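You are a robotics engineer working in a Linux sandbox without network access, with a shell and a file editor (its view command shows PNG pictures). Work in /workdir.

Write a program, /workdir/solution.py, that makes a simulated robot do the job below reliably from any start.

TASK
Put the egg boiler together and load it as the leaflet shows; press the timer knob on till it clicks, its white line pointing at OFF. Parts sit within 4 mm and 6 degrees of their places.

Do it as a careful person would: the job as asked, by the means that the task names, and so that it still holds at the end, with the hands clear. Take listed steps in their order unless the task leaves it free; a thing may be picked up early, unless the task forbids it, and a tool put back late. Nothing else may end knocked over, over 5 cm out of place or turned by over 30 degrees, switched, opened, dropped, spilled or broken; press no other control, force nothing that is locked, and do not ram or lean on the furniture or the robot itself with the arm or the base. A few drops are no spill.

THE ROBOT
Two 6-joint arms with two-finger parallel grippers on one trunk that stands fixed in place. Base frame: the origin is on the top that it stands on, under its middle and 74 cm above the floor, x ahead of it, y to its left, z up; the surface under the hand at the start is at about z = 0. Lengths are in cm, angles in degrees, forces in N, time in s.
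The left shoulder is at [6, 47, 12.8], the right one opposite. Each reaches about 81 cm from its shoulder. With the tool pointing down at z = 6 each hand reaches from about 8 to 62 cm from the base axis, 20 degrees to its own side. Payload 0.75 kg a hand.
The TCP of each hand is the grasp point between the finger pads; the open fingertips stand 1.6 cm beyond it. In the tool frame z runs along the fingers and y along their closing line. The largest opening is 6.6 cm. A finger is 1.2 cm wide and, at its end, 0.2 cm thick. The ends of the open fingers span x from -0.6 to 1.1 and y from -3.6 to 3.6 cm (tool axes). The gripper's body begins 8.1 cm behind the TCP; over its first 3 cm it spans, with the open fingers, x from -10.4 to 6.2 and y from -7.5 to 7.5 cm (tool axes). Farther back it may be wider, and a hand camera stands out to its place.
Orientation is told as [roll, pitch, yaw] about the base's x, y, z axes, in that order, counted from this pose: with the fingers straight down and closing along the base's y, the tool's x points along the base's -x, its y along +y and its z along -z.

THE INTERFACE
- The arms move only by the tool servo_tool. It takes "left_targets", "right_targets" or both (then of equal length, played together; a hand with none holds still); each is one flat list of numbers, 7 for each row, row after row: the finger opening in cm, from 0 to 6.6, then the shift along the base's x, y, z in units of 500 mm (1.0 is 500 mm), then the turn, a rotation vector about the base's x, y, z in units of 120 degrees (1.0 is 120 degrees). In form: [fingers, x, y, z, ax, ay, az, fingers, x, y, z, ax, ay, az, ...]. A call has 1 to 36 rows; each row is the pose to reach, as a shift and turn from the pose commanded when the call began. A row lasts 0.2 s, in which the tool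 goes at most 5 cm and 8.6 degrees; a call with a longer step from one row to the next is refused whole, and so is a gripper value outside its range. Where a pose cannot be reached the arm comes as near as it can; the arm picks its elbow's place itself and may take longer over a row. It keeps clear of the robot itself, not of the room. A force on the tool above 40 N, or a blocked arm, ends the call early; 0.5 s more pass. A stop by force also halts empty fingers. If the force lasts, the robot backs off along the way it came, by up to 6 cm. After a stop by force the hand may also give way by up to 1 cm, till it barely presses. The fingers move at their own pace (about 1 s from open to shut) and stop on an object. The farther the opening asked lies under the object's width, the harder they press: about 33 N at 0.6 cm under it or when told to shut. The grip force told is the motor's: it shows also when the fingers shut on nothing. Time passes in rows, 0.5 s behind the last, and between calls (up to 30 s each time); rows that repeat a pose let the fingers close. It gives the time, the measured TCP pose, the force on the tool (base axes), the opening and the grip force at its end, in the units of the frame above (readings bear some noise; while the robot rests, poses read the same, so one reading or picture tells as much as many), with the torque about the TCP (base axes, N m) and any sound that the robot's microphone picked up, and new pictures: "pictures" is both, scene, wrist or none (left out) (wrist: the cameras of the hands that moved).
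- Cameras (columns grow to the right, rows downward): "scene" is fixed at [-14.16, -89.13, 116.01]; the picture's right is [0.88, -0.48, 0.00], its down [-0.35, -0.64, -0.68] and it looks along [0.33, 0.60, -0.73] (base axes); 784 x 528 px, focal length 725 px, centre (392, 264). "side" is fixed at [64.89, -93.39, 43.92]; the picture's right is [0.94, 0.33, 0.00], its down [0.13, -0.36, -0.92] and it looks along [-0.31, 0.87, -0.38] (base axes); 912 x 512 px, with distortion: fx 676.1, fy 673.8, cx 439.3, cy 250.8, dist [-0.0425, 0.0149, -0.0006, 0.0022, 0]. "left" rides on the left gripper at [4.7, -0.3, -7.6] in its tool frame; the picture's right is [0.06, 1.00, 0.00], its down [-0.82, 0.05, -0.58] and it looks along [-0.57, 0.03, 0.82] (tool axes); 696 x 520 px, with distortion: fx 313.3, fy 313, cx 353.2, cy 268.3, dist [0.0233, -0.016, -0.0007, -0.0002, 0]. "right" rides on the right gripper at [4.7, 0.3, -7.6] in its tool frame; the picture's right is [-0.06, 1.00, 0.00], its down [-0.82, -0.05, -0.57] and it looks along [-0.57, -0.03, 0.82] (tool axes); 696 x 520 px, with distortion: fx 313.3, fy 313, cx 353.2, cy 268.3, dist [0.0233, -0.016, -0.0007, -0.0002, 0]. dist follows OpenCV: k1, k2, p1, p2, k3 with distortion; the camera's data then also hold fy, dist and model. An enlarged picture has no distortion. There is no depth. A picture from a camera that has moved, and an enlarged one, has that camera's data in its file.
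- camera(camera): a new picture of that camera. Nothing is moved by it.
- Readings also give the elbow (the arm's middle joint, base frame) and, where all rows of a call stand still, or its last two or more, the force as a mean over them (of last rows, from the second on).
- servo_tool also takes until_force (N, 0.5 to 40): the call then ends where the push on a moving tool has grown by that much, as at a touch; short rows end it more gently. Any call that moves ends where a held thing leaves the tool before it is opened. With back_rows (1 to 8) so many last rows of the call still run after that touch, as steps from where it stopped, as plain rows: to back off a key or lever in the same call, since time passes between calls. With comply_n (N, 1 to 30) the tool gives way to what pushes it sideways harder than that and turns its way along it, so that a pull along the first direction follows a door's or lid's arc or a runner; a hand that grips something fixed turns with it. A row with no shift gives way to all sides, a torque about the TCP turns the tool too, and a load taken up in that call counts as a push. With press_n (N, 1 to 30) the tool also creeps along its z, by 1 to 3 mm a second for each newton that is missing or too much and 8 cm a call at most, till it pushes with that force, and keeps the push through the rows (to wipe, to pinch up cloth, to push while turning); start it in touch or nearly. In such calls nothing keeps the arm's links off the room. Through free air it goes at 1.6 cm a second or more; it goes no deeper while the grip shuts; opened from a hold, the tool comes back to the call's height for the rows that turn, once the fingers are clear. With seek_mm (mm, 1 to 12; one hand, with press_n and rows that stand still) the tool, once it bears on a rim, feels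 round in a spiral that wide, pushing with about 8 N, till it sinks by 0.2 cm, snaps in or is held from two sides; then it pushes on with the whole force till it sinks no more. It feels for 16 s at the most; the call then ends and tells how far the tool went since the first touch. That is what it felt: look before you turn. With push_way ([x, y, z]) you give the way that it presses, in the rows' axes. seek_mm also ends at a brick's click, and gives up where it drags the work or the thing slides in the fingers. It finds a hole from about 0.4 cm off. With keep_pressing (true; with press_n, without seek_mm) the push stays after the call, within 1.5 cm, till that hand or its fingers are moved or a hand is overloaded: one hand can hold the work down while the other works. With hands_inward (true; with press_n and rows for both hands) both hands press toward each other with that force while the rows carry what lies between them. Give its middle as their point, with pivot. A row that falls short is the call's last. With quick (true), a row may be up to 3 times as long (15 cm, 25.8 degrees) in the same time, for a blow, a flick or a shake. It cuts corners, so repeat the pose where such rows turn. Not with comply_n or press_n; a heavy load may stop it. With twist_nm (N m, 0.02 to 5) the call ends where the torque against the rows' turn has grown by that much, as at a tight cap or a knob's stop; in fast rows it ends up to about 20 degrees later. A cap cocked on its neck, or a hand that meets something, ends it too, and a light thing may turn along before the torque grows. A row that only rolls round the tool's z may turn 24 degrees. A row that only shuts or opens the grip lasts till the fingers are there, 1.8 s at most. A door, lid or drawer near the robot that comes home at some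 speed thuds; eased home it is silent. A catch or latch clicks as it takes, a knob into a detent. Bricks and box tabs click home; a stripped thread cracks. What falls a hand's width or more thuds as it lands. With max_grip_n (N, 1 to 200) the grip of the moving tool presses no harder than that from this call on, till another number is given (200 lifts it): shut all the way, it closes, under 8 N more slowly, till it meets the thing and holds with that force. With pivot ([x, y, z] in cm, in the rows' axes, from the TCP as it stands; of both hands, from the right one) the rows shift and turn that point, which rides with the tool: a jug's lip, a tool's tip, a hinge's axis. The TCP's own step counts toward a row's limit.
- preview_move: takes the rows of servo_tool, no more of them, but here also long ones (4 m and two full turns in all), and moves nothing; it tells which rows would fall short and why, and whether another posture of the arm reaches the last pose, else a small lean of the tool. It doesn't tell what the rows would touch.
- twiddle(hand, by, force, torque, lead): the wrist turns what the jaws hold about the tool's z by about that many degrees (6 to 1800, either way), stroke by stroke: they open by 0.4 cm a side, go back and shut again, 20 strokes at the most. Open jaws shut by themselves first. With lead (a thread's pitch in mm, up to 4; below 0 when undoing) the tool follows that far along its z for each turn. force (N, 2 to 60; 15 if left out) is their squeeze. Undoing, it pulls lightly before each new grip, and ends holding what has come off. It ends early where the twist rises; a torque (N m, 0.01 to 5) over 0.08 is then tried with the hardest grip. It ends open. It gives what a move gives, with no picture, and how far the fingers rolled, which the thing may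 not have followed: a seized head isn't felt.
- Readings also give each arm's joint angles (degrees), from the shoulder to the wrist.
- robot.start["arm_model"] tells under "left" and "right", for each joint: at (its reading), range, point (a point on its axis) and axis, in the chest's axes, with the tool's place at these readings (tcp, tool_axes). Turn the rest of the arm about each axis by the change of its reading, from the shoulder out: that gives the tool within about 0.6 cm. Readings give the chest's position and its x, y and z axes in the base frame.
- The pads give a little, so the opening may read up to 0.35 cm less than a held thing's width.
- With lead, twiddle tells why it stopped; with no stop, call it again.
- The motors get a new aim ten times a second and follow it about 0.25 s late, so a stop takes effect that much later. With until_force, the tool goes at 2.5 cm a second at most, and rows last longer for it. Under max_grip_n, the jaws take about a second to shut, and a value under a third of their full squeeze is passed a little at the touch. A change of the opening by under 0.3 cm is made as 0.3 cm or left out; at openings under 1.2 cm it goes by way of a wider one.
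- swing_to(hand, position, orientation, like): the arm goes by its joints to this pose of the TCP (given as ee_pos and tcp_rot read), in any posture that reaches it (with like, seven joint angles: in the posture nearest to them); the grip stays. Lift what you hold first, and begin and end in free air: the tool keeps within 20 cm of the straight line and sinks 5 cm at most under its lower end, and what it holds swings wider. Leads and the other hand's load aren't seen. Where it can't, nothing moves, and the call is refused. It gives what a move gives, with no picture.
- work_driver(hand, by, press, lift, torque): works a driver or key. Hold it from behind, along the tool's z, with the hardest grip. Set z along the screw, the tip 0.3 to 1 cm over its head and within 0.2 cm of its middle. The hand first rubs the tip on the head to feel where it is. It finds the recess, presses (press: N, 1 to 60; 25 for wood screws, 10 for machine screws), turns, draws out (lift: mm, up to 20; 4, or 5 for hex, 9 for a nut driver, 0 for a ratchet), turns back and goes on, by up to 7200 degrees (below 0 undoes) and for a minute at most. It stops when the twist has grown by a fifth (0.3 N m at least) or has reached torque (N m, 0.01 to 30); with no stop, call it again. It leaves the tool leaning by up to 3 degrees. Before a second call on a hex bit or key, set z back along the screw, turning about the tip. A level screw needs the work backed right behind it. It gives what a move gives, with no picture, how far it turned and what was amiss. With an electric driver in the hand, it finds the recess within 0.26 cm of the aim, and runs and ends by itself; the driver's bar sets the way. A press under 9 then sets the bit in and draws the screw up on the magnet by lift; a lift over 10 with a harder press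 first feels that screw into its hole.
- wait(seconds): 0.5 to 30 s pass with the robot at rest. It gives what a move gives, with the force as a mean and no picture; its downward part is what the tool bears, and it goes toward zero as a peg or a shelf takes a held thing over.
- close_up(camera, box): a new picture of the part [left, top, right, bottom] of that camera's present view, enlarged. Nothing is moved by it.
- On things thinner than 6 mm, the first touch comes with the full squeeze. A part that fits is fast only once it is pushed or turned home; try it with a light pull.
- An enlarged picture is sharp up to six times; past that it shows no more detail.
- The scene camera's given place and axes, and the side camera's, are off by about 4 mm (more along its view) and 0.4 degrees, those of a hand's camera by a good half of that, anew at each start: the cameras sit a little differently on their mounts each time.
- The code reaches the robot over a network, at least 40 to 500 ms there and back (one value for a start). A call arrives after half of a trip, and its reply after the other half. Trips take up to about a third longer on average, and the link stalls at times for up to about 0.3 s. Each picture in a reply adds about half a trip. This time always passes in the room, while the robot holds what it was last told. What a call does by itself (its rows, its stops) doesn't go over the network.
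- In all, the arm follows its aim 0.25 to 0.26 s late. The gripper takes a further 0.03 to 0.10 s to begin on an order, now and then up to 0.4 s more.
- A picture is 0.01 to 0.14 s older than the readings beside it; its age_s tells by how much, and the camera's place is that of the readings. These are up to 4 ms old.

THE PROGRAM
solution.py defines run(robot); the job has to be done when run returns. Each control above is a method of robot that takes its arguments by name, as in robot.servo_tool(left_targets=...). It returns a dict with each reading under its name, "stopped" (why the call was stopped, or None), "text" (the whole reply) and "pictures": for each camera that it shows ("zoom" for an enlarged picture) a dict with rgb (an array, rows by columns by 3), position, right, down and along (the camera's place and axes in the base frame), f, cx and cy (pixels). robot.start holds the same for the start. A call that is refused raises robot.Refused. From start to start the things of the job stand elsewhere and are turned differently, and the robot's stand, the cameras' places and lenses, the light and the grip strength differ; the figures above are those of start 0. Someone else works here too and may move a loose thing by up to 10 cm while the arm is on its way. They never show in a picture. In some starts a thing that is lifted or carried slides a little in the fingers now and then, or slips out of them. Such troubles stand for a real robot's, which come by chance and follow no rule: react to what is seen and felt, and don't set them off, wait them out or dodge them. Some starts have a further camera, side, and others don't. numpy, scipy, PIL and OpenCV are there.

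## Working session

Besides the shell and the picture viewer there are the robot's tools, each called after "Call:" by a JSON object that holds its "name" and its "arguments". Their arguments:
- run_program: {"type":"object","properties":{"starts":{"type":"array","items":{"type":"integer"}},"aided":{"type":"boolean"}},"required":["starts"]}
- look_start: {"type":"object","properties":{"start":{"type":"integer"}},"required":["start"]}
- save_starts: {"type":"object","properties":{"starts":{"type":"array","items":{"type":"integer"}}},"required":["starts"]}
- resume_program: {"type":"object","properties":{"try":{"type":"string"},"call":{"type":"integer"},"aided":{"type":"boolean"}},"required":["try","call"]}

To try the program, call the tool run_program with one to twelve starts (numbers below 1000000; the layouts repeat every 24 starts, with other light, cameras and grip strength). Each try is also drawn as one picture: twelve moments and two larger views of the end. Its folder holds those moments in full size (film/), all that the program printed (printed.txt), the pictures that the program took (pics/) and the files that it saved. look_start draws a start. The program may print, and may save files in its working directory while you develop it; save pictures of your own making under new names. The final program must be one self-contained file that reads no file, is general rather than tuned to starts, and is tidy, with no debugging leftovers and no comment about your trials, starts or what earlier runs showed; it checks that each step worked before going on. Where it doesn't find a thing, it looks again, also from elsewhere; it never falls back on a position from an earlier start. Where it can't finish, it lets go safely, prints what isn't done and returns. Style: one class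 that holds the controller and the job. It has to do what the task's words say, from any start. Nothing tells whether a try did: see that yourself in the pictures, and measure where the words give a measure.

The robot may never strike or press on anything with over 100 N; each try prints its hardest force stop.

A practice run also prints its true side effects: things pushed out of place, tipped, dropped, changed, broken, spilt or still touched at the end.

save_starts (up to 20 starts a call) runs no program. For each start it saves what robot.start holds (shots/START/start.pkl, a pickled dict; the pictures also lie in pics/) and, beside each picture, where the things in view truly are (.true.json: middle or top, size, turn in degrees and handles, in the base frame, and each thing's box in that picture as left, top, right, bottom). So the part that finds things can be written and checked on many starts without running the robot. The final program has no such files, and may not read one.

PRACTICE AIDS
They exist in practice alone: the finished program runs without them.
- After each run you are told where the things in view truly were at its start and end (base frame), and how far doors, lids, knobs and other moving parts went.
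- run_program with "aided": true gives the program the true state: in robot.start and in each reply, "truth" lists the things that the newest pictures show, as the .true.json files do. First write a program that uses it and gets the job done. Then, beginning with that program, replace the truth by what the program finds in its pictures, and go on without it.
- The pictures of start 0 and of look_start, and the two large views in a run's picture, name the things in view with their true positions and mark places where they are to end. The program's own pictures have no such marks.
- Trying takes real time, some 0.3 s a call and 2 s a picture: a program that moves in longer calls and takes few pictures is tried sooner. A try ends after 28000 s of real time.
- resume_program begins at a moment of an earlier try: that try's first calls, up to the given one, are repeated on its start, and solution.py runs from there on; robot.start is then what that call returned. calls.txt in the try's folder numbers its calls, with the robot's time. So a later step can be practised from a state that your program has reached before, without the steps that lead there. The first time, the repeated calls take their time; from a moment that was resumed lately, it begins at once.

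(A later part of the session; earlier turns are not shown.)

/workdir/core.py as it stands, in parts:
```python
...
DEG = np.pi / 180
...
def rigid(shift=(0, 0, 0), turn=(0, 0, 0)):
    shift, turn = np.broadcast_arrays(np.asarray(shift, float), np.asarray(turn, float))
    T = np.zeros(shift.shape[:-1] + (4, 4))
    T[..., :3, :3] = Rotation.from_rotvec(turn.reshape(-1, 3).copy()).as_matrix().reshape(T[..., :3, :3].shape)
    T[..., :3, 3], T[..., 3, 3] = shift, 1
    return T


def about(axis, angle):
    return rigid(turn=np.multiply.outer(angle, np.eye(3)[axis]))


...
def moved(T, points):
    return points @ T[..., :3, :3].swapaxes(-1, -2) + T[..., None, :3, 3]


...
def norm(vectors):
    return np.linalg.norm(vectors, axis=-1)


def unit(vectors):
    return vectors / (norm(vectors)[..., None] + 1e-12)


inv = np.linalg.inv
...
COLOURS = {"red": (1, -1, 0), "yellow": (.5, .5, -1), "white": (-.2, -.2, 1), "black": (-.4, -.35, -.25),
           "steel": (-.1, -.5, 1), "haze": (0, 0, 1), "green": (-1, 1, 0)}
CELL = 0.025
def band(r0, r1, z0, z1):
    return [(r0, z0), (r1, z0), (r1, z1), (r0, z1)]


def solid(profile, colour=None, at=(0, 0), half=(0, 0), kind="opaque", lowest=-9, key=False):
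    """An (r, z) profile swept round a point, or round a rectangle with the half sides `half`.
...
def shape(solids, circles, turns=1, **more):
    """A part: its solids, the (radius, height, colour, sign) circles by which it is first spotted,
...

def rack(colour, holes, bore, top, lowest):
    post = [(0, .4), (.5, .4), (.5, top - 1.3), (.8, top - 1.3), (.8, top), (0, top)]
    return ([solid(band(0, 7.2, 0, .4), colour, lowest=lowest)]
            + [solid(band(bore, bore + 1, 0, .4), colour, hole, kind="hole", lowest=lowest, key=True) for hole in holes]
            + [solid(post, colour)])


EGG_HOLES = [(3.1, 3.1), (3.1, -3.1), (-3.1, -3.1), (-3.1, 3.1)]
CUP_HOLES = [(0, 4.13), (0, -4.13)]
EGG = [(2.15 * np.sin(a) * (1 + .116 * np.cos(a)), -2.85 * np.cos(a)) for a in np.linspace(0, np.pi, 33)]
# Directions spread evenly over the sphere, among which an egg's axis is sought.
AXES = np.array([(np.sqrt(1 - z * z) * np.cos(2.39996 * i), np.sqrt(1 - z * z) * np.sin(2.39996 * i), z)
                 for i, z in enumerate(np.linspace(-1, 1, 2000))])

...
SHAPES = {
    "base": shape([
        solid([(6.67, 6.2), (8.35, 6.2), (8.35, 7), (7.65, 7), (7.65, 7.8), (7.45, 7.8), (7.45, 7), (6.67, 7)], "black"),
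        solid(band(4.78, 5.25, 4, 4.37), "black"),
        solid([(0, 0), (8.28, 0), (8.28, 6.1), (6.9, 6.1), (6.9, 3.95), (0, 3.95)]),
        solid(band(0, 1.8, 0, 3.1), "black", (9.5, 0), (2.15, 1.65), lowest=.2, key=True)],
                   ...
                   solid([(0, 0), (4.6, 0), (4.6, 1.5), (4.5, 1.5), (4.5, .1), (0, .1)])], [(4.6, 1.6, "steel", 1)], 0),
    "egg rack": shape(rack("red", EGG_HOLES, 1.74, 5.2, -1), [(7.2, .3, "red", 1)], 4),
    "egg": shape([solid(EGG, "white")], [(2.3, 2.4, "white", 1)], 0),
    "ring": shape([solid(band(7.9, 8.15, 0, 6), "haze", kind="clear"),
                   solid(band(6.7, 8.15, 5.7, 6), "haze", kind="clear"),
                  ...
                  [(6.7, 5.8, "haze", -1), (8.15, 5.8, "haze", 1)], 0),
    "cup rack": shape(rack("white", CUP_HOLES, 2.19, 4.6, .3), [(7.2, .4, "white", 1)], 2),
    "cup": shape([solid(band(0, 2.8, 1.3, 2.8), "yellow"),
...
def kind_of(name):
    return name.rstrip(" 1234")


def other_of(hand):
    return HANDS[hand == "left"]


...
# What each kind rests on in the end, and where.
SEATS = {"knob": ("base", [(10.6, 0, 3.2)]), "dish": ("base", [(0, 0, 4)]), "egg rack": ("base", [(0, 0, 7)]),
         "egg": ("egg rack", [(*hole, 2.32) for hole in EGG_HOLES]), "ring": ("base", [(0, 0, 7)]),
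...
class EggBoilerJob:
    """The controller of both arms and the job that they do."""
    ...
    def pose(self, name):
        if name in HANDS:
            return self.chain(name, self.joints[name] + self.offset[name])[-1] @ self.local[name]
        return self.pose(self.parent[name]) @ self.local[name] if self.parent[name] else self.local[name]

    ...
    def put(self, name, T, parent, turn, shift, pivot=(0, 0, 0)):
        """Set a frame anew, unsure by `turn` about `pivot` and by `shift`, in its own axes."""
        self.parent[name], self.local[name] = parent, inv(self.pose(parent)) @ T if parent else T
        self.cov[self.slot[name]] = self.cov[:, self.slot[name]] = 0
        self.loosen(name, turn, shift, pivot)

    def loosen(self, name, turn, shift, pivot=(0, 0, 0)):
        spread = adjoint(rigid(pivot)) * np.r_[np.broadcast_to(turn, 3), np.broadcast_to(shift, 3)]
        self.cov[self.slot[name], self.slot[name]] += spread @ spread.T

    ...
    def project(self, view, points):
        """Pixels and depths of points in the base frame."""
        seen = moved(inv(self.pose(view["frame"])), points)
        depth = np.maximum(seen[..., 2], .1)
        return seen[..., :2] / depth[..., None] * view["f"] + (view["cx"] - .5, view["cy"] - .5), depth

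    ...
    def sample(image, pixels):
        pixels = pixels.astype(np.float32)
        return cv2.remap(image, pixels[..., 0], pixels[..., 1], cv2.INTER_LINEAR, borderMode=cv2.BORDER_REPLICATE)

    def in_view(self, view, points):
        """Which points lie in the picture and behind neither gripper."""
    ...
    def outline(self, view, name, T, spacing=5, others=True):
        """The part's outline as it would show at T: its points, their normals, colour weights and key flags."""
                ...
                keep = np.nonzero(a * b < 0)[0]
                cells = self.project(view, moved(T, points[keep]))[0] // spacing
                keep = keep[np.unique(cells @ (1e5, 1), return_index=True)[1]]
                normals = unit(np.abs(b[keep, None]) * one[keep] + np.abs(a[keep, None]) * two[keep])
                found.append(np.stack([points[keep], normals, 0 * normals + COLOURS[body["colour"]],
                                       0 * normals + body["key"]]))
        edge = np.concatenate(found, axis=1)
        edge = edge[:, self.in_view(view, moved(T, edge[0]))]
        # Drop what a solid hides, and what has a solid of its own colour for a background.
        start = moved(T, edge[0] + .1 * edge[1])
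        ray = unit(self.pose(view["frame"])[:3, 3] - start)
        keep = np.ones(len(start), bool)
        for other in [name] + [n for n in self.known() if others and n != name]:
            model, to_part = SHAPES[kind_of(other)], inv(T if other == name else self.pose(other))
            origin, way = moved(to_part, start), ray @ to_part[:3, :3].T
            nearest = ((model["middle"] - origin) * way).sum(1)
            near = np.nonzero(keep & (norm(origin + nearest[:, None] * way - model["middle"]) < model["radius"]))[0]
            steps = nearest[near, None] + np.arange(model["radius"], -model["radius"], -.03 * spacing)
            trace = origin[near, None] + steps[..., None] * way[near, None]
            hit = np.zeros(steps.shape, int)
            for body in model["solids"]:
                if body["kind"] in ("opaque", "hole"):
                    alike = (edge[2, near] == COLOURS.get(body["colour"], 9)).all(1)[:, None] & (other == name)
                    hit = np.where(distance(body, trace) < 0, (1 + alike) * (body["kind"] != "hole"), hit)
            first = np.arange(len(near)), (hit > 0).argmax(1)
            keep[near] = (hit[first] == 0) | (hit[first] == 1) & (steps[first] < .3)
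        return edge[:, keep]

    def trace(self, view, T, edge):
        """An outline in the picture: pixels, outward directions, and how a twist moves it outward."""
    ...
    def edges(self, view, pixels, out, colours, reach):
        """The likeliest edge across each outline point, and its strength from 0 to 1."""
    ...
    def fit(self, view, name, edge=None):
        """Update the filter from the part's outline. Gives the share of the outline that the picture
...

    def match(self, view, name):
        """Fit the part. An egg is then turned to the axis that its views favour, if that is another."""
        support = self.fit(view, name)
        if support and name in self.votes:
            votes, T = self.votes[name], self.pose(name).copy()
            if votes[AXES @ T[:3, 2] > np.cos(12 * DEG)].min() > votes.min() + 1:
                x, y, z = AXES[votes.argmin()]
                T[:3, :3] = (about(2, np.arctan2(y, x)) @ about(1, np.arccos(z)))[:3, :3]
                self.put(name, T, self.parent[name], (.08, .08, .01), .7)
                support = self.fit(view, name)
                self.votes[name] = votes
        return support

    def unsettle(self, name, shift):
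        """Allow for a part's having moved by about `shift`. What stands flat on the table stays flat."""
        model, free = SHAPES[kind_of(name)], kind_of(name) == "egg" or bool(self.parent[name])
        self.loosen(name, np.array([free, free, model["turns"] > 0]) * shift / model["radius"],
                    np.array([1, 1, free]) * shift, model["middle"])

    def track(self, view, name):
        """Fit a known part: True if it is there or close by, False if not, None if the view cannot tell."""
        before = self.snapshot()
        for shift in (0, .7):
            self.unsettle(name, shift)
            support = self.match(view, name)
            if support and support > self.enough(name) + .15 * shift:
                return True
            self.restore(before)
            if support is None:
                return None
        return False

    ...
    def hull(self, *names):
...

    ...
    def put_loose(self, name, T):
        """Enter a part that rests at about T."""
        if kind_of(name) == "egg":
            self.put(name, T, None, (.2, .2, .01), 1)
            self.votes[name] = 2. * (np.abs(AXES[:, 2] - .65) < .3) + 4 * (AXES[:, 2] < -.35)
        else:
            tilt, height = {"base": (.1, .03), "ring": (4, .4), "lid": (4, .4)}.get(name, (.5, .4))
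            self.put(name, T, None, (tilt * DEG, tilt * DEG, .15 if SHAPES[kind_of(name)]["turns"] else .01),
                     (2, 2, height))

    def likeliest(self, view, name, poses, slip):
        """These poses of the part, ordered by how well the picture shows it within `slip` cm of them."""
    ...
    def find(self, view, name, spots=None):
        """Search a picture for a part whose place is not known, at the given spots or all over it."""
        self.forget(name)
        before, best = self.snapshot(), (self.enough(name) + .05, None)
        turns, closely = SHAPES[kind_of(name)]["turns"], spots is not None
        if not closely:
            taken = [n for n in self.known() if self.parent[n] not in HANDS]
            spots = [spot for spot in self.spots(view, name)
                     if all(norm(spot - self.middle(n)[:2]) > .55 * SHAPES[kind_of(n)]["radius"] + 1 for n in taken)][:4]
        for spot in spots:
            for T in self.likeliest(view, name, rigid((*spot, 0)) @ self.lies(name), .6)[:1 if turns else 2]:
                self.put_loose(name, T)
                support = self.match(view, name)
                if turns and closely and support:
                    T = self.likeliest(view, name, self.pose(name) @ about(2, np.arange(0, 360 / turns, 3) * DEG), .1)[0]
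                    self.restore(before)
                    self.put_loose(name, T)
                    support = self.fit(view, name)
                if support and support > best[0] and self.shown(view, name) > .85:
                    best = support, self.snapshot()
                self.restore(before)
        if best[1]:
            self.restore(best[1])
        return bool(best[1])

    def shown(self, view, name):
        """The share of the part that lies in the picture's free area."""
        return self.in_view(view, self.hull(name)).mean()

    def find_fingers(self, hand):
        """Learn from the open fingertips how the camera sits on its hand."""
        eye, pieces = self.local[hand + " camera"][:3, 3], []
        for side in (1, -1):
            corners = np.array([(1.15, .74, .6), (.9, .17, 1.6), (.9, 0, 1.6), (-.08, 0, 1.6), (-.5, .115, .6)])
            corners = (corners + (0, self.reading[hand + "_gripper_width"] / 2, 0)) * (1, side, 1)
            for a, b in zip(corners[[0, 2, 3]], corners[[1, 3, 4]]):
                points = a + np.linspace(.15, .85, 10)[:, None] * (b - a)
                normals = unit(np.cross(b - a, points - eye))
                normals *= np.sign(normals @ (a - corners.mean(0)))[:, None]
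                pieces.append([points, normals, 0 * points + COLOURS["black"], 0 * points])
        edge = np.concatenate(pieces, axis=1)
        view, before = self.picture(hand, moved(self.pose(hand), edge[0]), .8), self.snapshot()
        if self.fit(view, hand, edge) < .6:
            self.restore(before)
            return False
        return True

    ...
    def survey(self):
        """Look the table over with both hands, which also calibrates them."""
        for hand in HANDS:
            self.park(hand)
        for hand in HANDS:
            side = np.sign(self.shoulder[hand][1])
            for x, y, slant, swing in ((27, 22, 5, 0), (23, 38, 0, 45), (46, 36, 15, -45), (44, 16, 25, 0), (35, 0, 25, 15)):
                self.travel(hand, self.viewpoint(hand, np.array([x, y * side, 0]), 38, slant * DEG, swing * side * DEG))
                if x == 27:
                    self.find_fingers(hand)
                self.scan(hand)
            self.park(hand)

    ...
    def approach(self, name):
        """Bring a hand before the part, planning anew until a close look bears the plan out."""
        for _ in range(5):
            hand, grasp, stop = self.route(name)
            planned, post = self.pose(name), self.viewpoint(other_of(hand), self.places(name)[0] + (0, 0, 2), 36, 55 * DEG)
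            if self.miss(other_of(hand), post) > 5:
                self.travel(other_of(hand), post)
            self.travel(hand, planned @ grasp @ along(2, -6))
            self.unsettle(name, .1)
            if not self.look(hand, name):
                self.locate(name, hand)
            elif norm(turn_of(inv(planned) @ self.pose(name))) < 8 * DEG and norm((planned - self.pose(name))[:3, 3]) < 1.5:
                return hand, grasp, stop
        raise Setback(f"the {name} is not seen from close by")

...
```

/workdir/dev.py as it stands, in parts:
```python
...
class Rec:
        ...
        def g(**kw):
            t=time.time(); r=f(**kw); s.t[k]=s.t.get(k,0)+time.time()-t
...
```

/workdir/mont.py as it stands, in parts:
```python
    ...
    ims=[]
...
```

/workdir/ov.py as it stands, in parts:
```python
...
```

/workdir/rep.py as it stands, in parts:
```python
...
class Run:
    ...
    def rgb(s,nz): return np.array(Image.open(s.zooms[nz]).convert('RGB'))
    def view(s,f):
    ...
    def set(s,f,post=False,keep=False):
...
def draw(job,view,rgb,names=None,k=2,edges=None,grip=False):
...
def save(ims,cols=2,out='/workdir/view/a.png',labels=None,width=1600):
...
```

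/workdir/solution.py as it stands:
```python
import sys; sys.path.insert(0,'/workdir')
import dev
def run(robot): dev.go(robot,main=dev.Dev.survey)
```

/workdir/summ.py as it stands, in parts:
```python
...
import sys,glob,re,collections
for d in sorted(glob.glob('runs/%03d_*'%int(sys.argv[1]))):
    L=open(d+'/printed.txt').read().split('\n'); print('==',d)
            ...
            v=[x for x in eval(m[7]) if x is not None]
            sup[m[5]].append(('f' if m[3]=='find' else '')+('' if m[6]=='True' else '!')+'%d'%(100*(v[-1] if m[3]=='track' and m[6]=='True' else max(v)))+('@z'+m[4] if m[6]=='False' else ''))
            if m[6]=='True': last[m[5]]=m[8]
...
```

```bash
cd /workdir; cat > ed.py <<'E'
"""tiny edit helpers: from ed import *; load('core.py'); rep(a,b); swap(start,end,new); store()"""
S={}
def load(f): S['f']=f; S['s']=open(f).read()
def rep(a,b,n=1):
    assert S['s'].count(a)==n,(a,S['s'].count(a)); S['s']=S['s'].replace(a,b)
def swap(start,end,new):
    s=S['s']; assert s.count(start)==1,(start,s.count(start)); i=s.index(start); k=s.index(end,i); S['s']=s[:i]+new+s[k:]
def store(): open(S['f'],'w').write(S['s'])
E
python3 - <<'E'
from ed import *
load('core.py')
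rep('1 + .116 * np.cos(a)','1 + .11 * np.cos(a)')
rep('np.linspace(-1, 1, 2000))','np.linspace(-1, 1, 4000))')
rep('2. * (np.abs(AXES[:, 2] - .65) < .3) + 4 * (AXES[:, 2] < -.35)','3. * (np.abs(AXES[:, 2] - .65) < .3) + 5 * (AXES[:, 2] < -.35)')
swap('def rack(','EGG_HOLES =','''def holes(places, bore, low, colour):
    return [solid(band(bore, bore + 1, low, .4), colour, place, kind="hole", key=True) for place in places]


def post(top, colour=None):
    return solid([(0, .4), (.5, .4), (.5, top - 1.3), (.8, top - 1.3), (.8, top), (0, top)], colour)


''')
rep('''shape(rack("red", EGG_HOLES, 1.74, 5.2, -1), [(7.2, .3, "red", 1)], 4),''','''shape([solid(band(0, 7.2, 0, .4), "red"), *holes(EGG_HOLES, 1.74, 0, "red"), post(5.2, "red")],
                      [(7.2, .3, "red", 1)], 4),''')
rep('''shape(rack("white", CUP_HOLES, 2.19, 4.6, .3), [(7.2, .4, "white", 1)], 2),''','''shape([solid(band(0, 7.2, .36, .4), "white", kind="mark"), solid(band(0, 7.2, 0, .38)),
                       *holes(CUP_HOLES, 2.19, .36, "white"), post(4.6)], [(7.2, .4, "white", 1)], 2),''')
rep('''            self.unsettle(name, shift)
            support = self.match''','''            if shift and name in self.votes:
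                self.point(name, self.likeliest(view, name, self.favoured(name)[:150:4], .6)[0])
            self.unsettle(name, shift)
            support = self.match''')
swap('    def match(self','    def unsettle(','''    def favoured(self, name):
        """Poses of an egg where it is, with its axes in the order of the votes."""
        x, y, z = AXES[np.argsort(self.votes[name])[:150]].T
        return rigid(self.pose(name)[:3, 3]) @ about(2, np.arctan2(y, x)) @ about(1, np.arccos(z))

    def point(self, name, T):
        self.put(name, T, self.parent[name], (.08, .08, .01), .7)

    def match(self, view, name):
        """Fit the part. An egg is then turned to the axis that its views favour, if that is another."""
        support, votes = self.fit(view, name), self.votes.get(name)
        if support and name in self.votes and votes[AXES @ self.pose(name)[:3, 2] > .98].min() > votes.min() + 1:
            self.point(name, self.favoured(name)[0])
            support, self.votes[name] = self.fit(view, name), votes
        return support

''')
rep('support > best[0] and self.shown(view, name) > .85:','support > best[0] and self.shown(view, name) > .7:')
swap('    def shown(self','    def find_fingers','''    def shown(self, view, name):
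        """The share of the part, or of its key solids if that is less, that lies in the picture's free area."""
        keys = [body["edges"][0] for body in SHAPES[kind_of(name)]["solids"] if body["key"]]
        groups = [self.hull(name)] + [moved(self.pose(name), np.concatenate(keys)[::5]) for _ in keys[:1]]
        return min(self.in_view(view, points).mean() for points in groups)

''')
rep('((27, 22, 5, 0), (23, 38, 0, 45), (46, 36, 15, -45), (44, 16, 25, 0), (35, 0, 25, 15))','((37, 0, 25, 15), (27, 22, 5, 0), (23, 38, 0, 45), (46, 36, 15, -45), (44, 16, 25, 0))')
rep('if x == 27:','if y == 0:')
rep('planned, post = self.pose(name), self.viewpoint','planned, lookout = self.pose(name), self.viewpoint')
rep('other_of(hand), post)','other_of(hand), lookout)',2)
store()
E
sed -i 's/m\[5\]\].append/m[5]].append/' summ.py
cat > resid.py <<'E'
# resid.py kind runs.. : refit every successful zoomed/near fit of this kind and print the mean signed residual (cm, + = real edge lies outside) per model circle
from rep import *
import glob,collections
kind=sys.argv[1]; acc=collections.defaultdict(list); sups=[]; ims=[]
for r in sys.argv[2:]:
  for d in sorted(glob.glob('runs/%03d_*'%int(r))):
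    R=Run(d)
    for f in R.fits:
        if kind_of(f['name'])!=kind: continue
        j=R.set(f,post=True); n=f['name']
        if len(f['pre']['snap'])<5: continue
        if f['op']=='find' and not f['res']:
            if not f['args']: continue
            j=R.set(f); j.enough=lambda n:-1; EggBoilerJob.find(j,R.view(f),n,*f['args']); del j.enough
        if n not in j.local: continue
        v=R.view(f); T=j.pose(n); scale=v['f']/norm(T[:3,3]-j.pose(v['frame'])[:3,3])
        if scale<15: continue
        j.loosen(n,1*DEG*(kind!='base'),(.3,.3,.3*(kind!='base'))); s=j.fit(v,n); s=j.fit(v,n); sups.append(s and round(s,2)); T=j.pose(n)
        e=j.outline(v,n,T,4); px,out,_=j.trace(v,T,e); tg,st=j.edges(v,px,out,e[2],max(4,.15*scale)); m=((tg-px)*out).sum(1)/scale
        ims.append(draw(j,v,R.rgb(v['nz']),[n]))
        for p,mm,ss,key,nn in zip(e[0],m,st,e[3,:,0],e[1]):
            acc[('key' if key else round(float(norm(p[:2])),1),round(float(p[2])*2)/2)].append((mm,ss))
print(sups)
for k,v in sorted(acc.items(),key=str):
    v=np.array(v); g=v[v[:,1]>.4,0]
    if len(v)>30: print(k,len(v),'strong %.2f'%(len(g)/len(v)),'quartiles',np.percentile(g,[25,50,75]).round(3).tolist() if len(g) else '')
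save(ims[:6],3,width=1800)
E
python3 resid.py "cup rack" 11; python3 resid.py cup 11; python3 resid.py dish 11; python3 resid.py knob 11;  python3 resid.py "egg rack" 11; python3 resid.py base 11; python3 resid.py lid 11; cp view/a.png view/b.png; python3 resid.py ring 11
```

```text
[np.float64(0.52), np.float64(0.53), np.float64(0.51), np.float64(0.52), np.float64(0.51), np.float64(0.64), np.float64(0.56), np.float64(0.66)]
('key', 0.5) 1454 strong 0.72 quartiles [-0.135, -0.089, -0.057]
(7.2, 0.5) 769 strong 1.00 quartiles [-0.059, -0.05, -0.045]
[np.float64(0.83), np.float64(0.83), np.float64(0.8), np.float64(0.83), np.float64(0.83), np.float64(0.08)]
(4.6, 1.5) 570 strong 0.88 quartiles [-0.006, -0.001, 0.003]
[np.float64(0.93), np.float64(0.86), np.float64(0.92), np.float64(0.93), np.float64(0.9), np.float64(0.88)]
('key', 2.0) 178 strong 1.00 quartiles [0.002, 0.005, 0.012]
(1.4, 1.0) 33 strong 1.00 quartiles [0.006, 0.009, 0.017]
(1.4, 2.0) 141 strong 0.99 quartiles [-0.013, -0.0, 0.007]
[np.float64(0.9), np.float64(0.92), np.float64(0.88), np.float64(0.88), np.float64(0.91), np.float64(0.89)]
('key', 0.0) 703 strong 1.00 quartiles [-0.027, -0.008, 0.006]
('key', 0.5) 440 strong 1.00 quartiles [-0.009, -0.004, 0.005]
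(7.2, 0.5) 576 strong 1.00 quartiles [-0.001, 0.002, 0.006]
[np.float64(0.63), np.float64(0.72), np.float64(0.34), np.float64(0.7), np.float64(0.78), np.float64(0.05), np.float64(0.74), np.float64(0.76)]
(0.9, 6.0) 135 strong 0.85 quartiles [-0.029, -0.022, -0.018]
(1.5, 7.0) 96 strong 0.86 quartiles [-0.035, -0.029, -0.026]
(1.5, 7.5) 37 strong 0.84 quartiles [-0.018, -0.017, -0.015]
(1.5, 8.5) 172 strong 0.86 quartiles [-0.027, -0.019, -0.012]
(7.0, 4.5) 219 strong 0.84 quartiles [-0.035, -0.016, -0.004]
(8.1, 0.0) 291 strong 0.84 quartiles [-0.022, -0.014, -0.003]
(8.1, 2.0) 33 strong 0.67 quartiles [-0.043, -0.037, -0.031]
(8.1, 2.5) 176 strong 0.51 quartiles [-0.057, -0.033, -0.016]
[np.float64(0.05), np.float64(-0.08), np.float64(0.15), np.float64(0.04), np.float64(0.27), np.float64(0.04)]
(6.7, 5.5) 326 strong 0.23 quartiles [0.002, 0.071, 0.129]
(6.7, 6.0) 177 strong 0.37 quartiles [-0.022, 0.041, 0.074]
(7.9, 0.0) 321 strong 0.18 quartiles [-0.001, 0.056, 0.108]
(7.9, 6.0) 165 strong 0.13 quartiles [-0.139, 0.136, 0.162]
(8.1, 0.0) 150 strong 0.42 quartiles [0.024, 0.055, 0.101]
(8.1, 5.5) 170 strong 0.24 quartiles [-0.157, -0.1, -0.005]
(8.1, 6.0) 576 strong 0.32 quartiles [-0.073, -0.003, 0.06]Traceback (most recent call last):
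  File "/workdir/resid.py", line 19, in <module>
    e=j.outline(v,n,T,4); px,out,_=j.trace(v,T,e); tg,st=j.edges(v,px,out,e[2],max(4,.15*scale)); m=((tg-px)*out).sum(1)/scale
                                                         ~~~~~~~^^^^^^^^^^^^^^^^^^^^^^^^^^^^^^^^
  File "/workdir/core.py", line 476, in edges
    rgb = sum(self.sample(view["image"], line + side * out[:, None, ::-1] * (1, -1)) for side in (-2, 0, 2)) / 3
          ~~~^^^^^^^^^^^^^^^^^^^^^^^^^^^^^^^^^^^^^^^^^^^^^^^^^^^^^^^^^^^^^^^^^^^^^^^^^^^^^^^^^^^^^^^^^^^^^^^
  File "/workdir/core.py", line 476, in <genexpr>
    rgb = sum(self.sample(view["image"], line + side * out[:, None, ::-1] * (1, -1)) for side in (-2, 0, 2)) / 3
              ~~~~~~~~~~~^^^^^^^^^^^^^^^^^^^^^^^^^^^^^^^^^^^^^^^^^^^^^^^^^^^^^^^^^^^
  File "/workdir/core.py", line 398, in sample
    return cv2.remap(image, pixels[..., 0], pixels[..., 1], cv2.INTER_LINEAR, borderMode=cv2.BORDER_REPLICATE)
           ~~~~~~~~~^^^^^^^^^^^^^^^^^^^^^^^^^^^^^^^^^^^^^^^^^^^^^^^^^^^^^^^^^^^^^^^^^^^^^^^^^^^^^^^^^^^^^^^^^^
cv2.error: OpenCV(4.12.0) /io/opencv/modules/imgproc/src/imgwarp.cpp:1703: error: (-215:Assertion failed) !_map1.empty() in function 'remap'

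Traceback (most recent call last):
  File "/workdir/resid.py", line 19, in <module>
    e=j.outline(v,n,T,4); px,out,_=j.trace(v,T,e); tg,st=j.edges(v,px,out,e[2],max(4,.15*scale)); m=((tg-px)*out).sum(1)/scale
                                                         ~~~~~~~^^^^^^^^^^^^^^^^^^^^^^^^^^^^^^^^
  File "/workdir/core.py", line 476, in edges
    rgb = sum(self.sample(view["image"], line + side * out[:, None, ::-1] * (1, -1)) for side in (-2, 0, 2)) / 3
          ~~~^^^^^^^^^^^^^^^^^^^^^^^^^^^^^^^^^^^^^^^^^^^^^^^^^^^^^^^^^^^^^^^^^^^^^^^^^^^^^^^^^^^^^^^^^^^^^^^
  File "/workdir/core.py", line 476, in <genexpr>
    rgb = sum(self.sample(view["image"], line + side * out[:, None, ::-1] * (1, -1)) for side in (-2, 0, 2)) / 3
              ~~~~~~~~~~~^^^^^^^^^^^^^^^^^^^^^^^^^^^^^^^^^^^^^^^^^^^^^^^^^^^^^^^^^^^
  File "/workdir/core.py", line 398, in sample
    return cv2.remap(image, pixels[..., 0], pixels[..., 1], cv2.INTER_LINEAR, borderMode=cv2.BORDER_REPLICATE)
           ~~~~~~~~~^^^^^^^^^^^^^^^^^^^^^^^^^^^^^^^^^^^^^^^^^^^^^^^^^^^^^^^^^^^^^^^^^^^^^^^^^^^^^^^^^^^^^^^^^^
cv2.error: OpenCV(4.12.0) /io/opencv/modules/imgproc/src/imgwarp.cpp:1703: error: (-215:Assertion failed) !_map1.empty() in function 'remap'
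```

View /workdir/view/a.png

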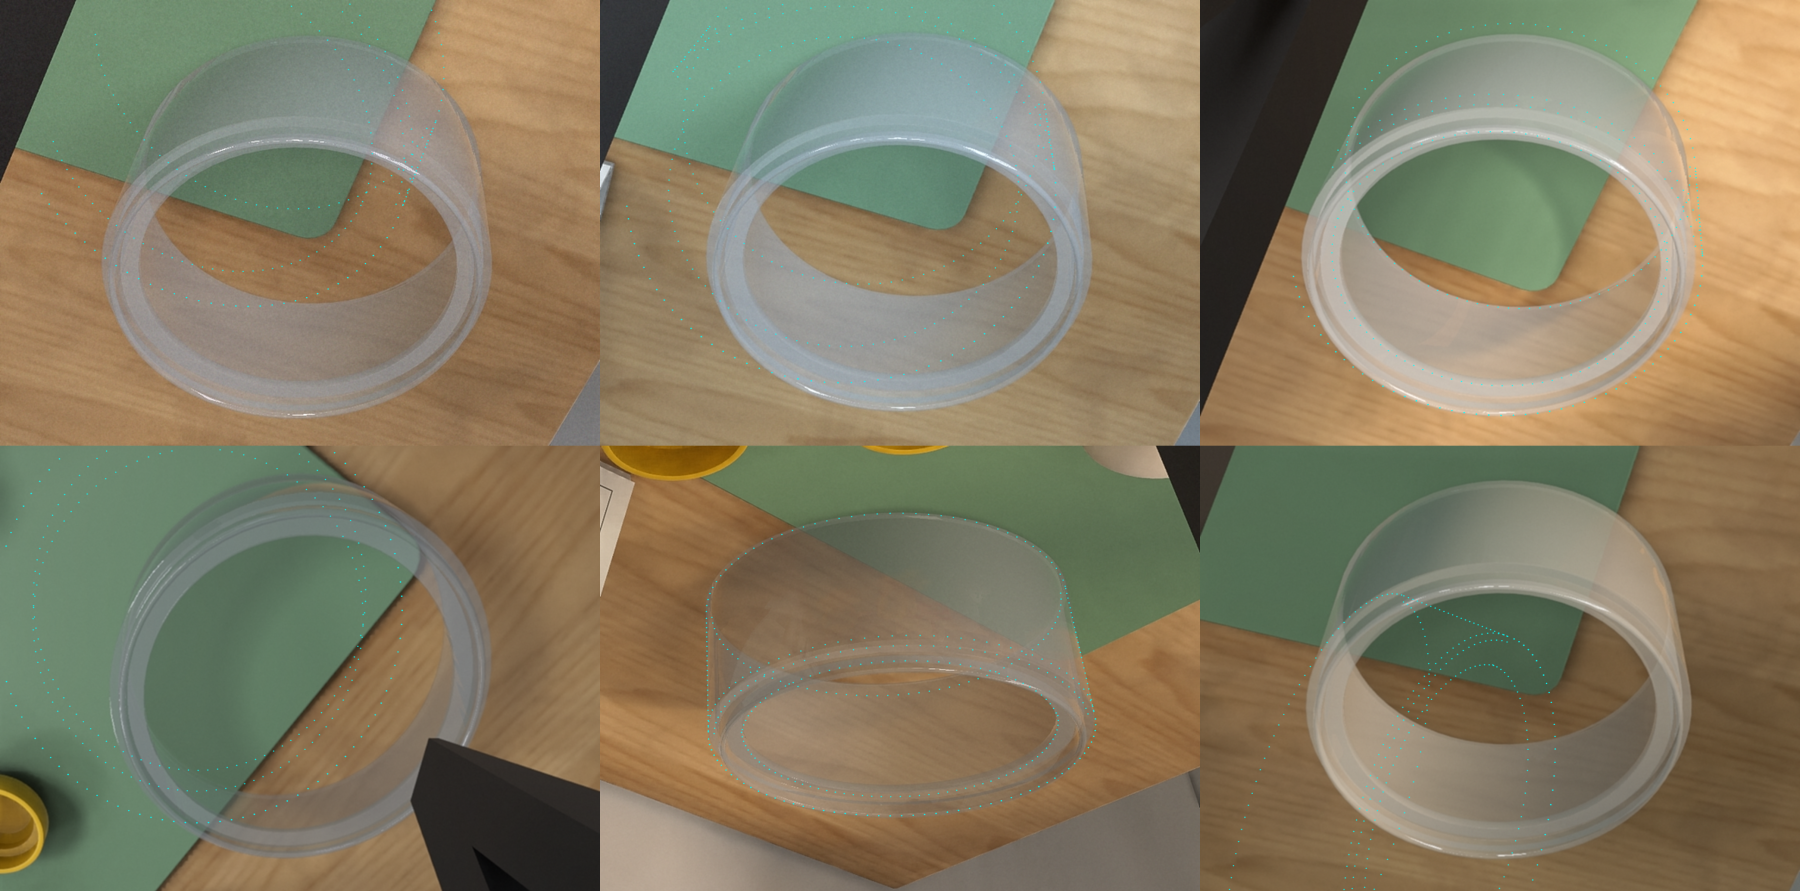

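```bash
cd /workdir; python3 - <<'E'
from ed import *
load('resid.py')
rep("j.loosen(n,1*DEG*(kind!='base'),(.3,.3,.3*(kind!='base'))); s=j.fit(v,n); s=j.fit(v,n); sups.append(s and round(s,2)); T=j.pose(n)",
"""for _ in range(2): j.put(n,j.pose(n),j.parent[n],(1.5*DEG*(kind!='base'),)*2+(.02,),(.3,.3,.3*(kind!='base'))); s=j.fit(v,n)
        if not s: continue
        sups.append(round(float(s),2)); T=j.pose(n)""")
rep("acc[('key' if key else round(float(norm(p[:2])),1),round(float(p[2])*2)/2)]","acc[('key' if key else round(float(norm(p[:2])),1),round(float(p[2]),1) if abs(nn[2])>.02 else 'side')]")
store()
E
for k in "cup rack" cup base lid ring; do echo $k; python3 resid.py "$k" 11; done
```

```text
cup rack
[0.53, 0.54, 0.48, 0.49, 0.52, 0.64, 0.55, 0.64]
('key', 'side') 155 strong 0.93 quartiles [-0.136, -0.1, -0.063]
('key', 0.4) 1301 strong 0.69 quartiles [-0.134, -0.087, -0.056]
(7.2, 0.4) 755 strong 1.00 quartiles [-0.059, -0.05, -0.045]
cup
[0.87, 0.9, 0.92, 0.93, 0.9, 0.9, 0.92, 0.89, 0.92, 0.92, 0.92, 0.9]
(2.8, 'side') 136 strong 1.00 quartiles [-0.01, -0.004, 0.002]
(2.8, 1.3) 258 strong 1.00 quartiles [-0.002, 0.0, 0.002]
(2.8, 2.8) 285 strong 1.00 quartiles [-0.002, -0.0, 0.001]
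base
lid
[0.56, 0.71, 0.37, 0.7, 0.79, 0.57, 0.74, 0.76]
(0.9, 6.1) 105 strong 1.00 quartiles [-0.026, -0.021, -0.015]
(1.5, 'side') 70 strong 1.00 quartiles [-0.018, -0.014, -0.009]
(1.5, 7.2) 102 strong 1.00 quartiles [-0.032, -0.026, 0.011]
(1.5, 8.3) 168 strong 1.00 quartiles [-0.023, -0.015, -0.003]
(7.0, 4.6) 200 strong 0.89 quartiles [-0.026, -0.012, 0.001]
(8.1, 'side') 119 strong 0.84 quartiles [-0.043, -0.031, -0.021]
(8.1, 0.0) 270 strong 0.89 quartiles [-0.018, -0.008, 0.0]
(8.1, 2.6) 178 strong 0.57 quartiles [-0.028, -0.009, 0.035]
ring
[0.52, 0.49, 0.5, 0.53, 0.27, 0.59]
(6.7, 5.7) 326 strong 0.91 quartiles [-0.024, 0.025, 0.051]
(6.7, 6.0) 232 strong 0.95 quartiles [0.013, 0.018, 0.024]
(7.9, 0.0) 340 strong 0.70 quartiles [-0.007, -0.001, 0.015]
(7.9, 6.0) 226 strong 0.27 quartiles [0.163, 0.199, 0.205]
(8.1, 'side') 295 strong 1.00 quartiles [0.005, 0.026, 0.035]
(8.1, 0.0) 224 strong 0.88 quartiles [0.009, 0.016, 0.025]
(8.1, 5.7) 224 strong 0.68 quartiles [-0.167, -0.105, -0.033]
(8.1, 6.0) 660 strong 0.81 quartiles [-0.007, 0.01, 0.027]Traceback (most recent call last):
  File "/workdir/resid.py", line 18, in <module>
    for _ in range(2): j.put(n,j.pose(n),j.parent[n],(1.5*DEG*(kind!='base'),)*2+(.02,),(.3,.3,.3*(kind!='base'))); s=j.fit(v,n)
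                                                                                                                      ~~~~~^^^^^
  File "/workdir/dev.py", line 44, in fit
    r=super().fit(view,name,edge); s.sup=r; s.sups=getattr(s,'sups',[])+[r and round(float(r),2)]
  File "/workdir/core.py", line 493, in fit
    prior = inv(self.cov)
    ainv = _umath_linalg.inv(a, signature=signature)
    raise LinAlgError("Singular matrix")
numpy.linalg.LinAlgError: Singular matrix
```

View /workdir/view/a.png

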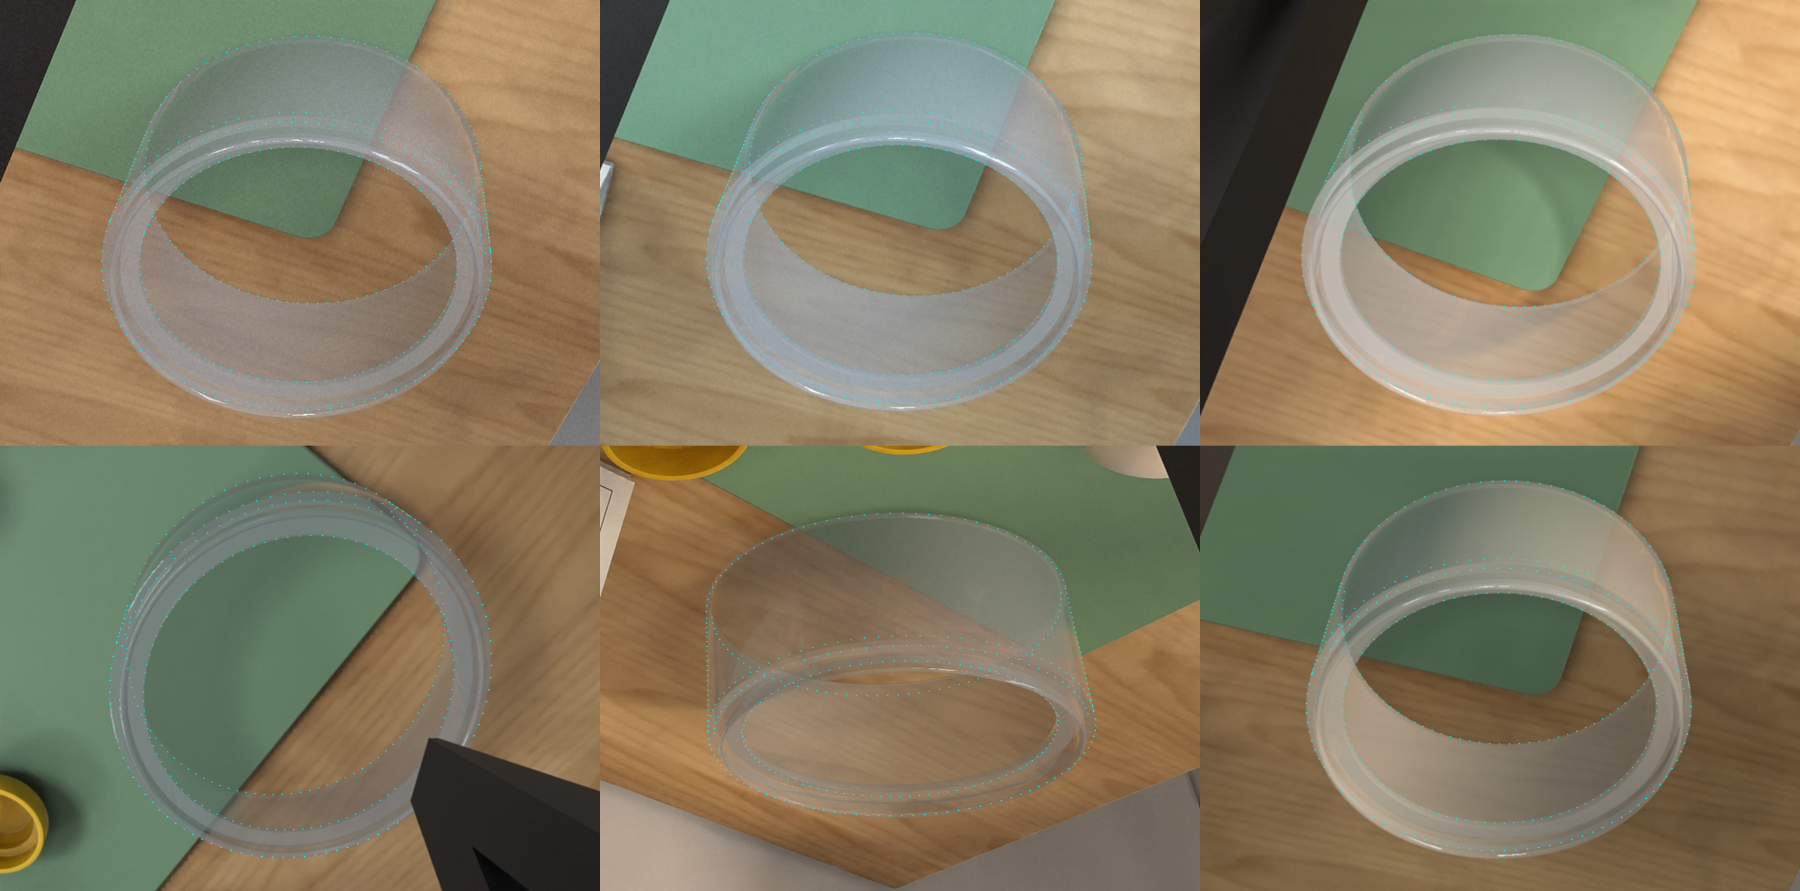

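```bash
cd /workdir; python3 - <<'E'
from ed import *
load('core.py')
swap('''    "ring": shape(''','''    "cup rack": shape(''','''    "ring": shape([solid([(7.9, 0), (8.15, 0), (8.15, 6), (7.65, 6), (7.65, 6.8), (7.45, 6.8), (7.45, 6), (6.7, 6),
                          (6.7, 5.7), (7.9, 5.7)], "haze", kind="clear")],
                  [(6.7, 5.8, "haze", -1), (8.15, 5.8, "haze", 1)], 0),
''')
rep('''                if body["kind"] in ("opaque", "hole"):
                    alike = (edge[2, near] == COLOURS.get(body["colour"], 9)).all(1)[:, None] & (other == name)
''','''                if body["kind"] != "mark" and (body["kind"] != "clear" or other == name):
                    alike = unit(edge[2, near, None]) @ unit(np.array(COLOURS.get(body["colour"], (0, 0, 0)))) > .9
''')
rep('has a solid of its own colour for','has a solid of a like colour for')
rep('CUP_HOLES = [(0, 4.13), (0, -4.13)]','CUP_HOLES = [(0, 4.2), (0, -4.2)]')
rep('CUP_HOLES, 2.19','CUP_HOLES, 2.25')
rep(', "green": (-1, 1, 0)','')
store()
load('resid.py')
rep("(1.5*DEG*(kind!='base'),)*2+(.02,),(.3,.3,.3*(kind!='base'))","(1.5*DEG*(kind!='base')+1e-3,)*2+(.02,),(.3,.3,.3*(kind!='base')+.01)")
rep("'key' if key else","('key',int(norm(p[:2])>4.2)) if key else")
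store()
E
for k in "cup rack"  base lid ring; do echo $k; python3 resid.py "$k" 11; done; python3 resid.py base 11 >/dev/null
```

```text
cup rack
[0.57, 0.58, 0.56, 0.56, 0.56, 0.65, 0.59, 0.65]
(('key', 0), 'side') 44 strong 1.00 quartiles [-0.131, -0.12, -0.11]
(('key', 0), 0.4) 551 strong 0.59 quartiles [-0.168, -0.154, -0.131]
(('key', 1), 'side') 107 strong 1.00 quartiles [-0.049, -0.003, 0.023]
(('key', 1), 0.4) 759 strong 1.00 quartiles [-0.047, -0.012, 0.012]
(7.2, 0.4) 746 strong 1.00 quartiles [-0.002, 0.003, 0.009]
base
[0.89, 0.88, 0.86, 0.86, 0.86]
(('key', 1), 3.1) 57 strong 1.00 quartiles [-0.027, -0.003, 0.004]
(4.8, 4.0) 267 strong 1.00 quartiles [0.014, 0.02, 0.025]
(4.8, 4.4) 201 strong 1.00 quartiles [-0.041, -0.029, -0.008]
(5.2, 4.0) 88 strong 1.00 quartiles [-0.018, -0.012, -0.006]
(5.2, 4.4) 269 strong 1.00 quartiles [-0.009, -0.003, 0.002]
(6.7, 6.2) 280 strong 1.00 quartiles [-0.023, -0.009, 0.004]
(6.7, 7.0) 137 strong 1.00 quartiles [-0.023, -0.015, -0.002]
(7.6, 7.8) 120 strong 0.97 quartiles [-0.001, 0.009, 0.032]
(8.3, 6.2) 175 strong 0.97 quartiles [-0.035, -0.02, -0.013]
(8.3, 7.0) 208 strong 0.99 quartiles [-0.001, 0.005, 0.015]
lid
[0.56, 0.71, 0.38, 0.7, 0.79, 0.58, 0.74, 0.75]
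(0.9, 6.1) 105 strong 1.00 quartiles [-0.026, -0.021, -0.015]
(1.5, 'side') 70 strong 1.00 quartiles [-0.018, -0.014, -0.009]
(1.5, 7.2) 102 strong 1.00 quartiles [-0.032, -0.026, 0.011]
(1.5, 8.3) 168 strong 1.00 quartiles [-0.023, -0.015, -0.003]
(7.0, 4.6) 200 strong 0.88 quartiles [-0.026, -0.012, 0.001]
(8.1, 'side') 119 strong 0.83 quartiles [-0.042, -0.031, -0.022]
(8.1, 0.0) 270 strong 0.89 quartiles [-0.018, -0.008, 0.0]
(8.1, 2.6) 178 strong 0.56 quartiles [-0.03, -0.009, 0.033]
ring
[0.73, 0.7, 0.77, 0.61, 0.67, 0.81]
(6.7, 6.0) 170 strong 1.00 quartiles [0.003, 0.01, 0.019]
(7.6, 6.8) 239 strong 0.97 quartiles [-0.036, -0.025, -0.006]
(7.9, 0.0) 206 strong 0.94 quartiles [-0.026, -0.013, 0.001]
(8.1, 'side') 279 strong 1.00 quartiles [-0.003, 0.017, 0.025]
(8.1, 0.0) 223 strong 0.89 quartiles [-0.009, 0.001, 0.007]
(8.1, 6.0) 172 strong 1.00 quartiles [-0.004, 0.006, 0.021]
```

```bash
cd /workdir; sed -i 's/CUP_HOLES = \[(0, 4.2), (0, -4.2)\]/CUP_HOLES = [(0, 4.1), (0, -4.1)]/; s/CUP_HOLES, 2.25/CUP_HOLES, 2.34/' core.py; python3 resid.py "cup rack" 11
cat > a.py <<'E'
from rep import *
ims=[]
for st in (0,1,17):
  R=Run('runs/011_start%d'%st)
  for f in R.fits:
    if f['name']=='base' and f['res'] and f['view']['nz'] in range(15,22):
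        j=R.set(f,post=True); v=R.view(f); T=j.pose('base'); g=np.stack(np.meshgrid(np.arange(6,15,.02),np.arange(-4.5,4.5,.02)),-1)
        P=moved(T,np.dstack([g,np.full(g.shape[:2],3.1)]))
        if j.in_view(v,P[::20,::20].reshape(-1,3)).mean()>.9:
            im=j.sample(R.rgb(v['nz']),j.project(v,P)[0]); cv2.circle(im,(230,225),15,(0,255,255),1); ims.append(im); print(st,v['nz'],unit(moved(inv(T),j.pose(v['frame'])[None,:3,3])[0]-(10.6,0,3.1)))
save(ims[:8],4)
E
python3 a.py
```

```text
[0.89, 0.91, 0.91, 0.91, 0.92, 0.91, 0.89, 0.89]
(('key', 0), 'side') 51 strong 1.00 quartiles [0.006, 0.009, 0.013]
(('key', 0), 0.4) 551 strong 1.00 quartiles [0.002, 0.007, 0.012]
(('key', 1), 'side') 103 strong 1.00 quartiles [0.015, 0.02, 0.024]
(('key', 1), 0.4) 782 strong 1.00 quartiles [0.007, 0.014, 0.021]
(7.2, 0.4) 754 strong 1.00 quartiles [0.008, 0.013, 0.018]
0 19 [-0.07 -0.65  0.76]
0 20 [ 0.2  -0.33  0.92]
1 19 [ 0.19 -0.32  0.93]
17 20 [-0.57  0.25  0.78]
17 21 [-0.57  0.25  0.78]
```

View /workdir/view/a.png

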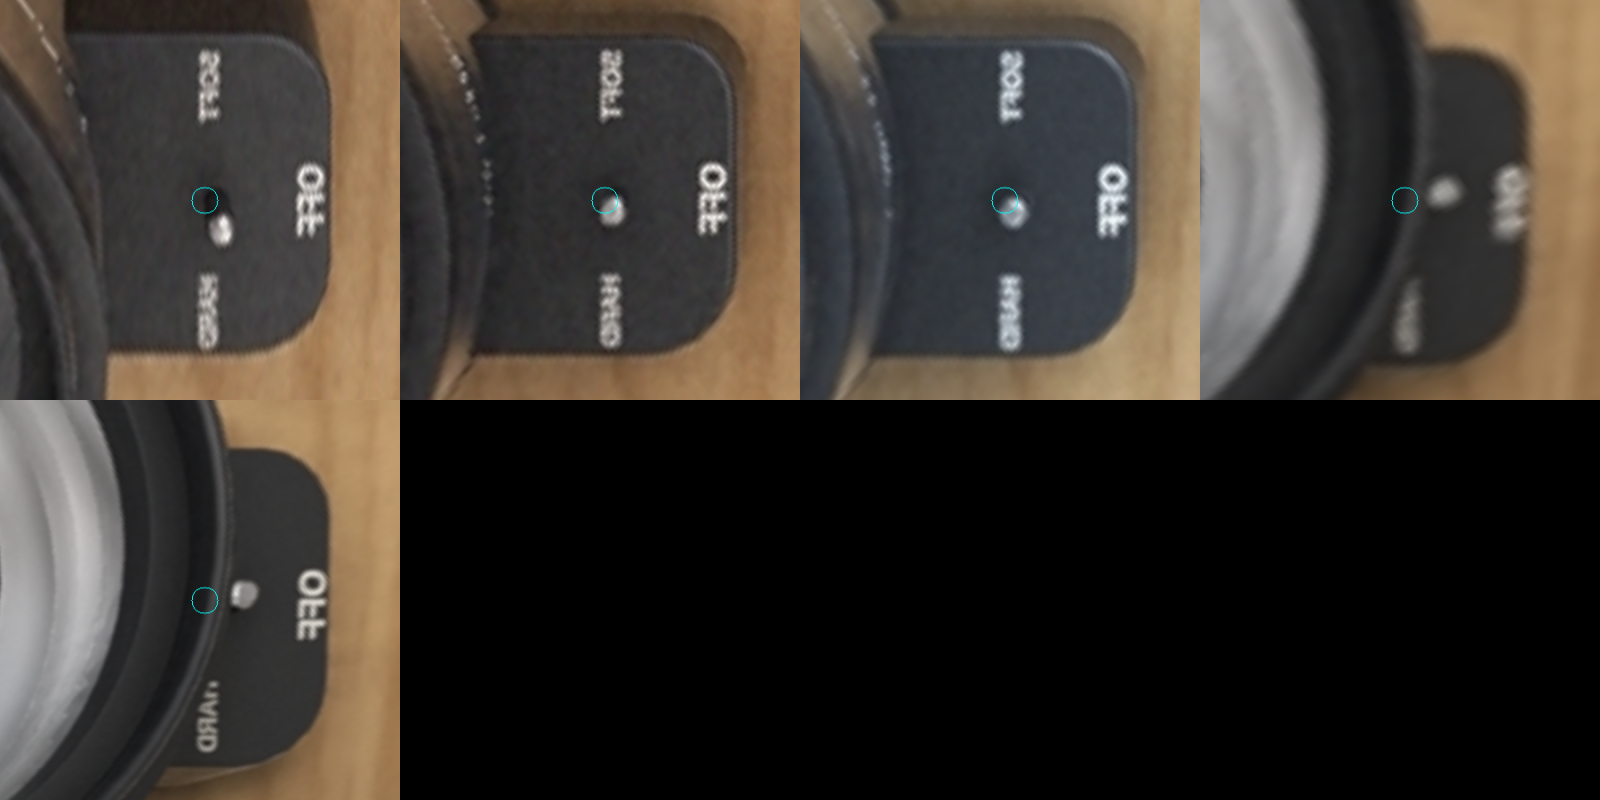

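```bash
cd /workdir; sed -i 's/\[(10.6, 0, 3.2)\]/[(10.95, 0, 3.2)]/' core.py; sed -i 's/,main=dev.Dev.survey//' solution.py
```

```text
(no output)
```

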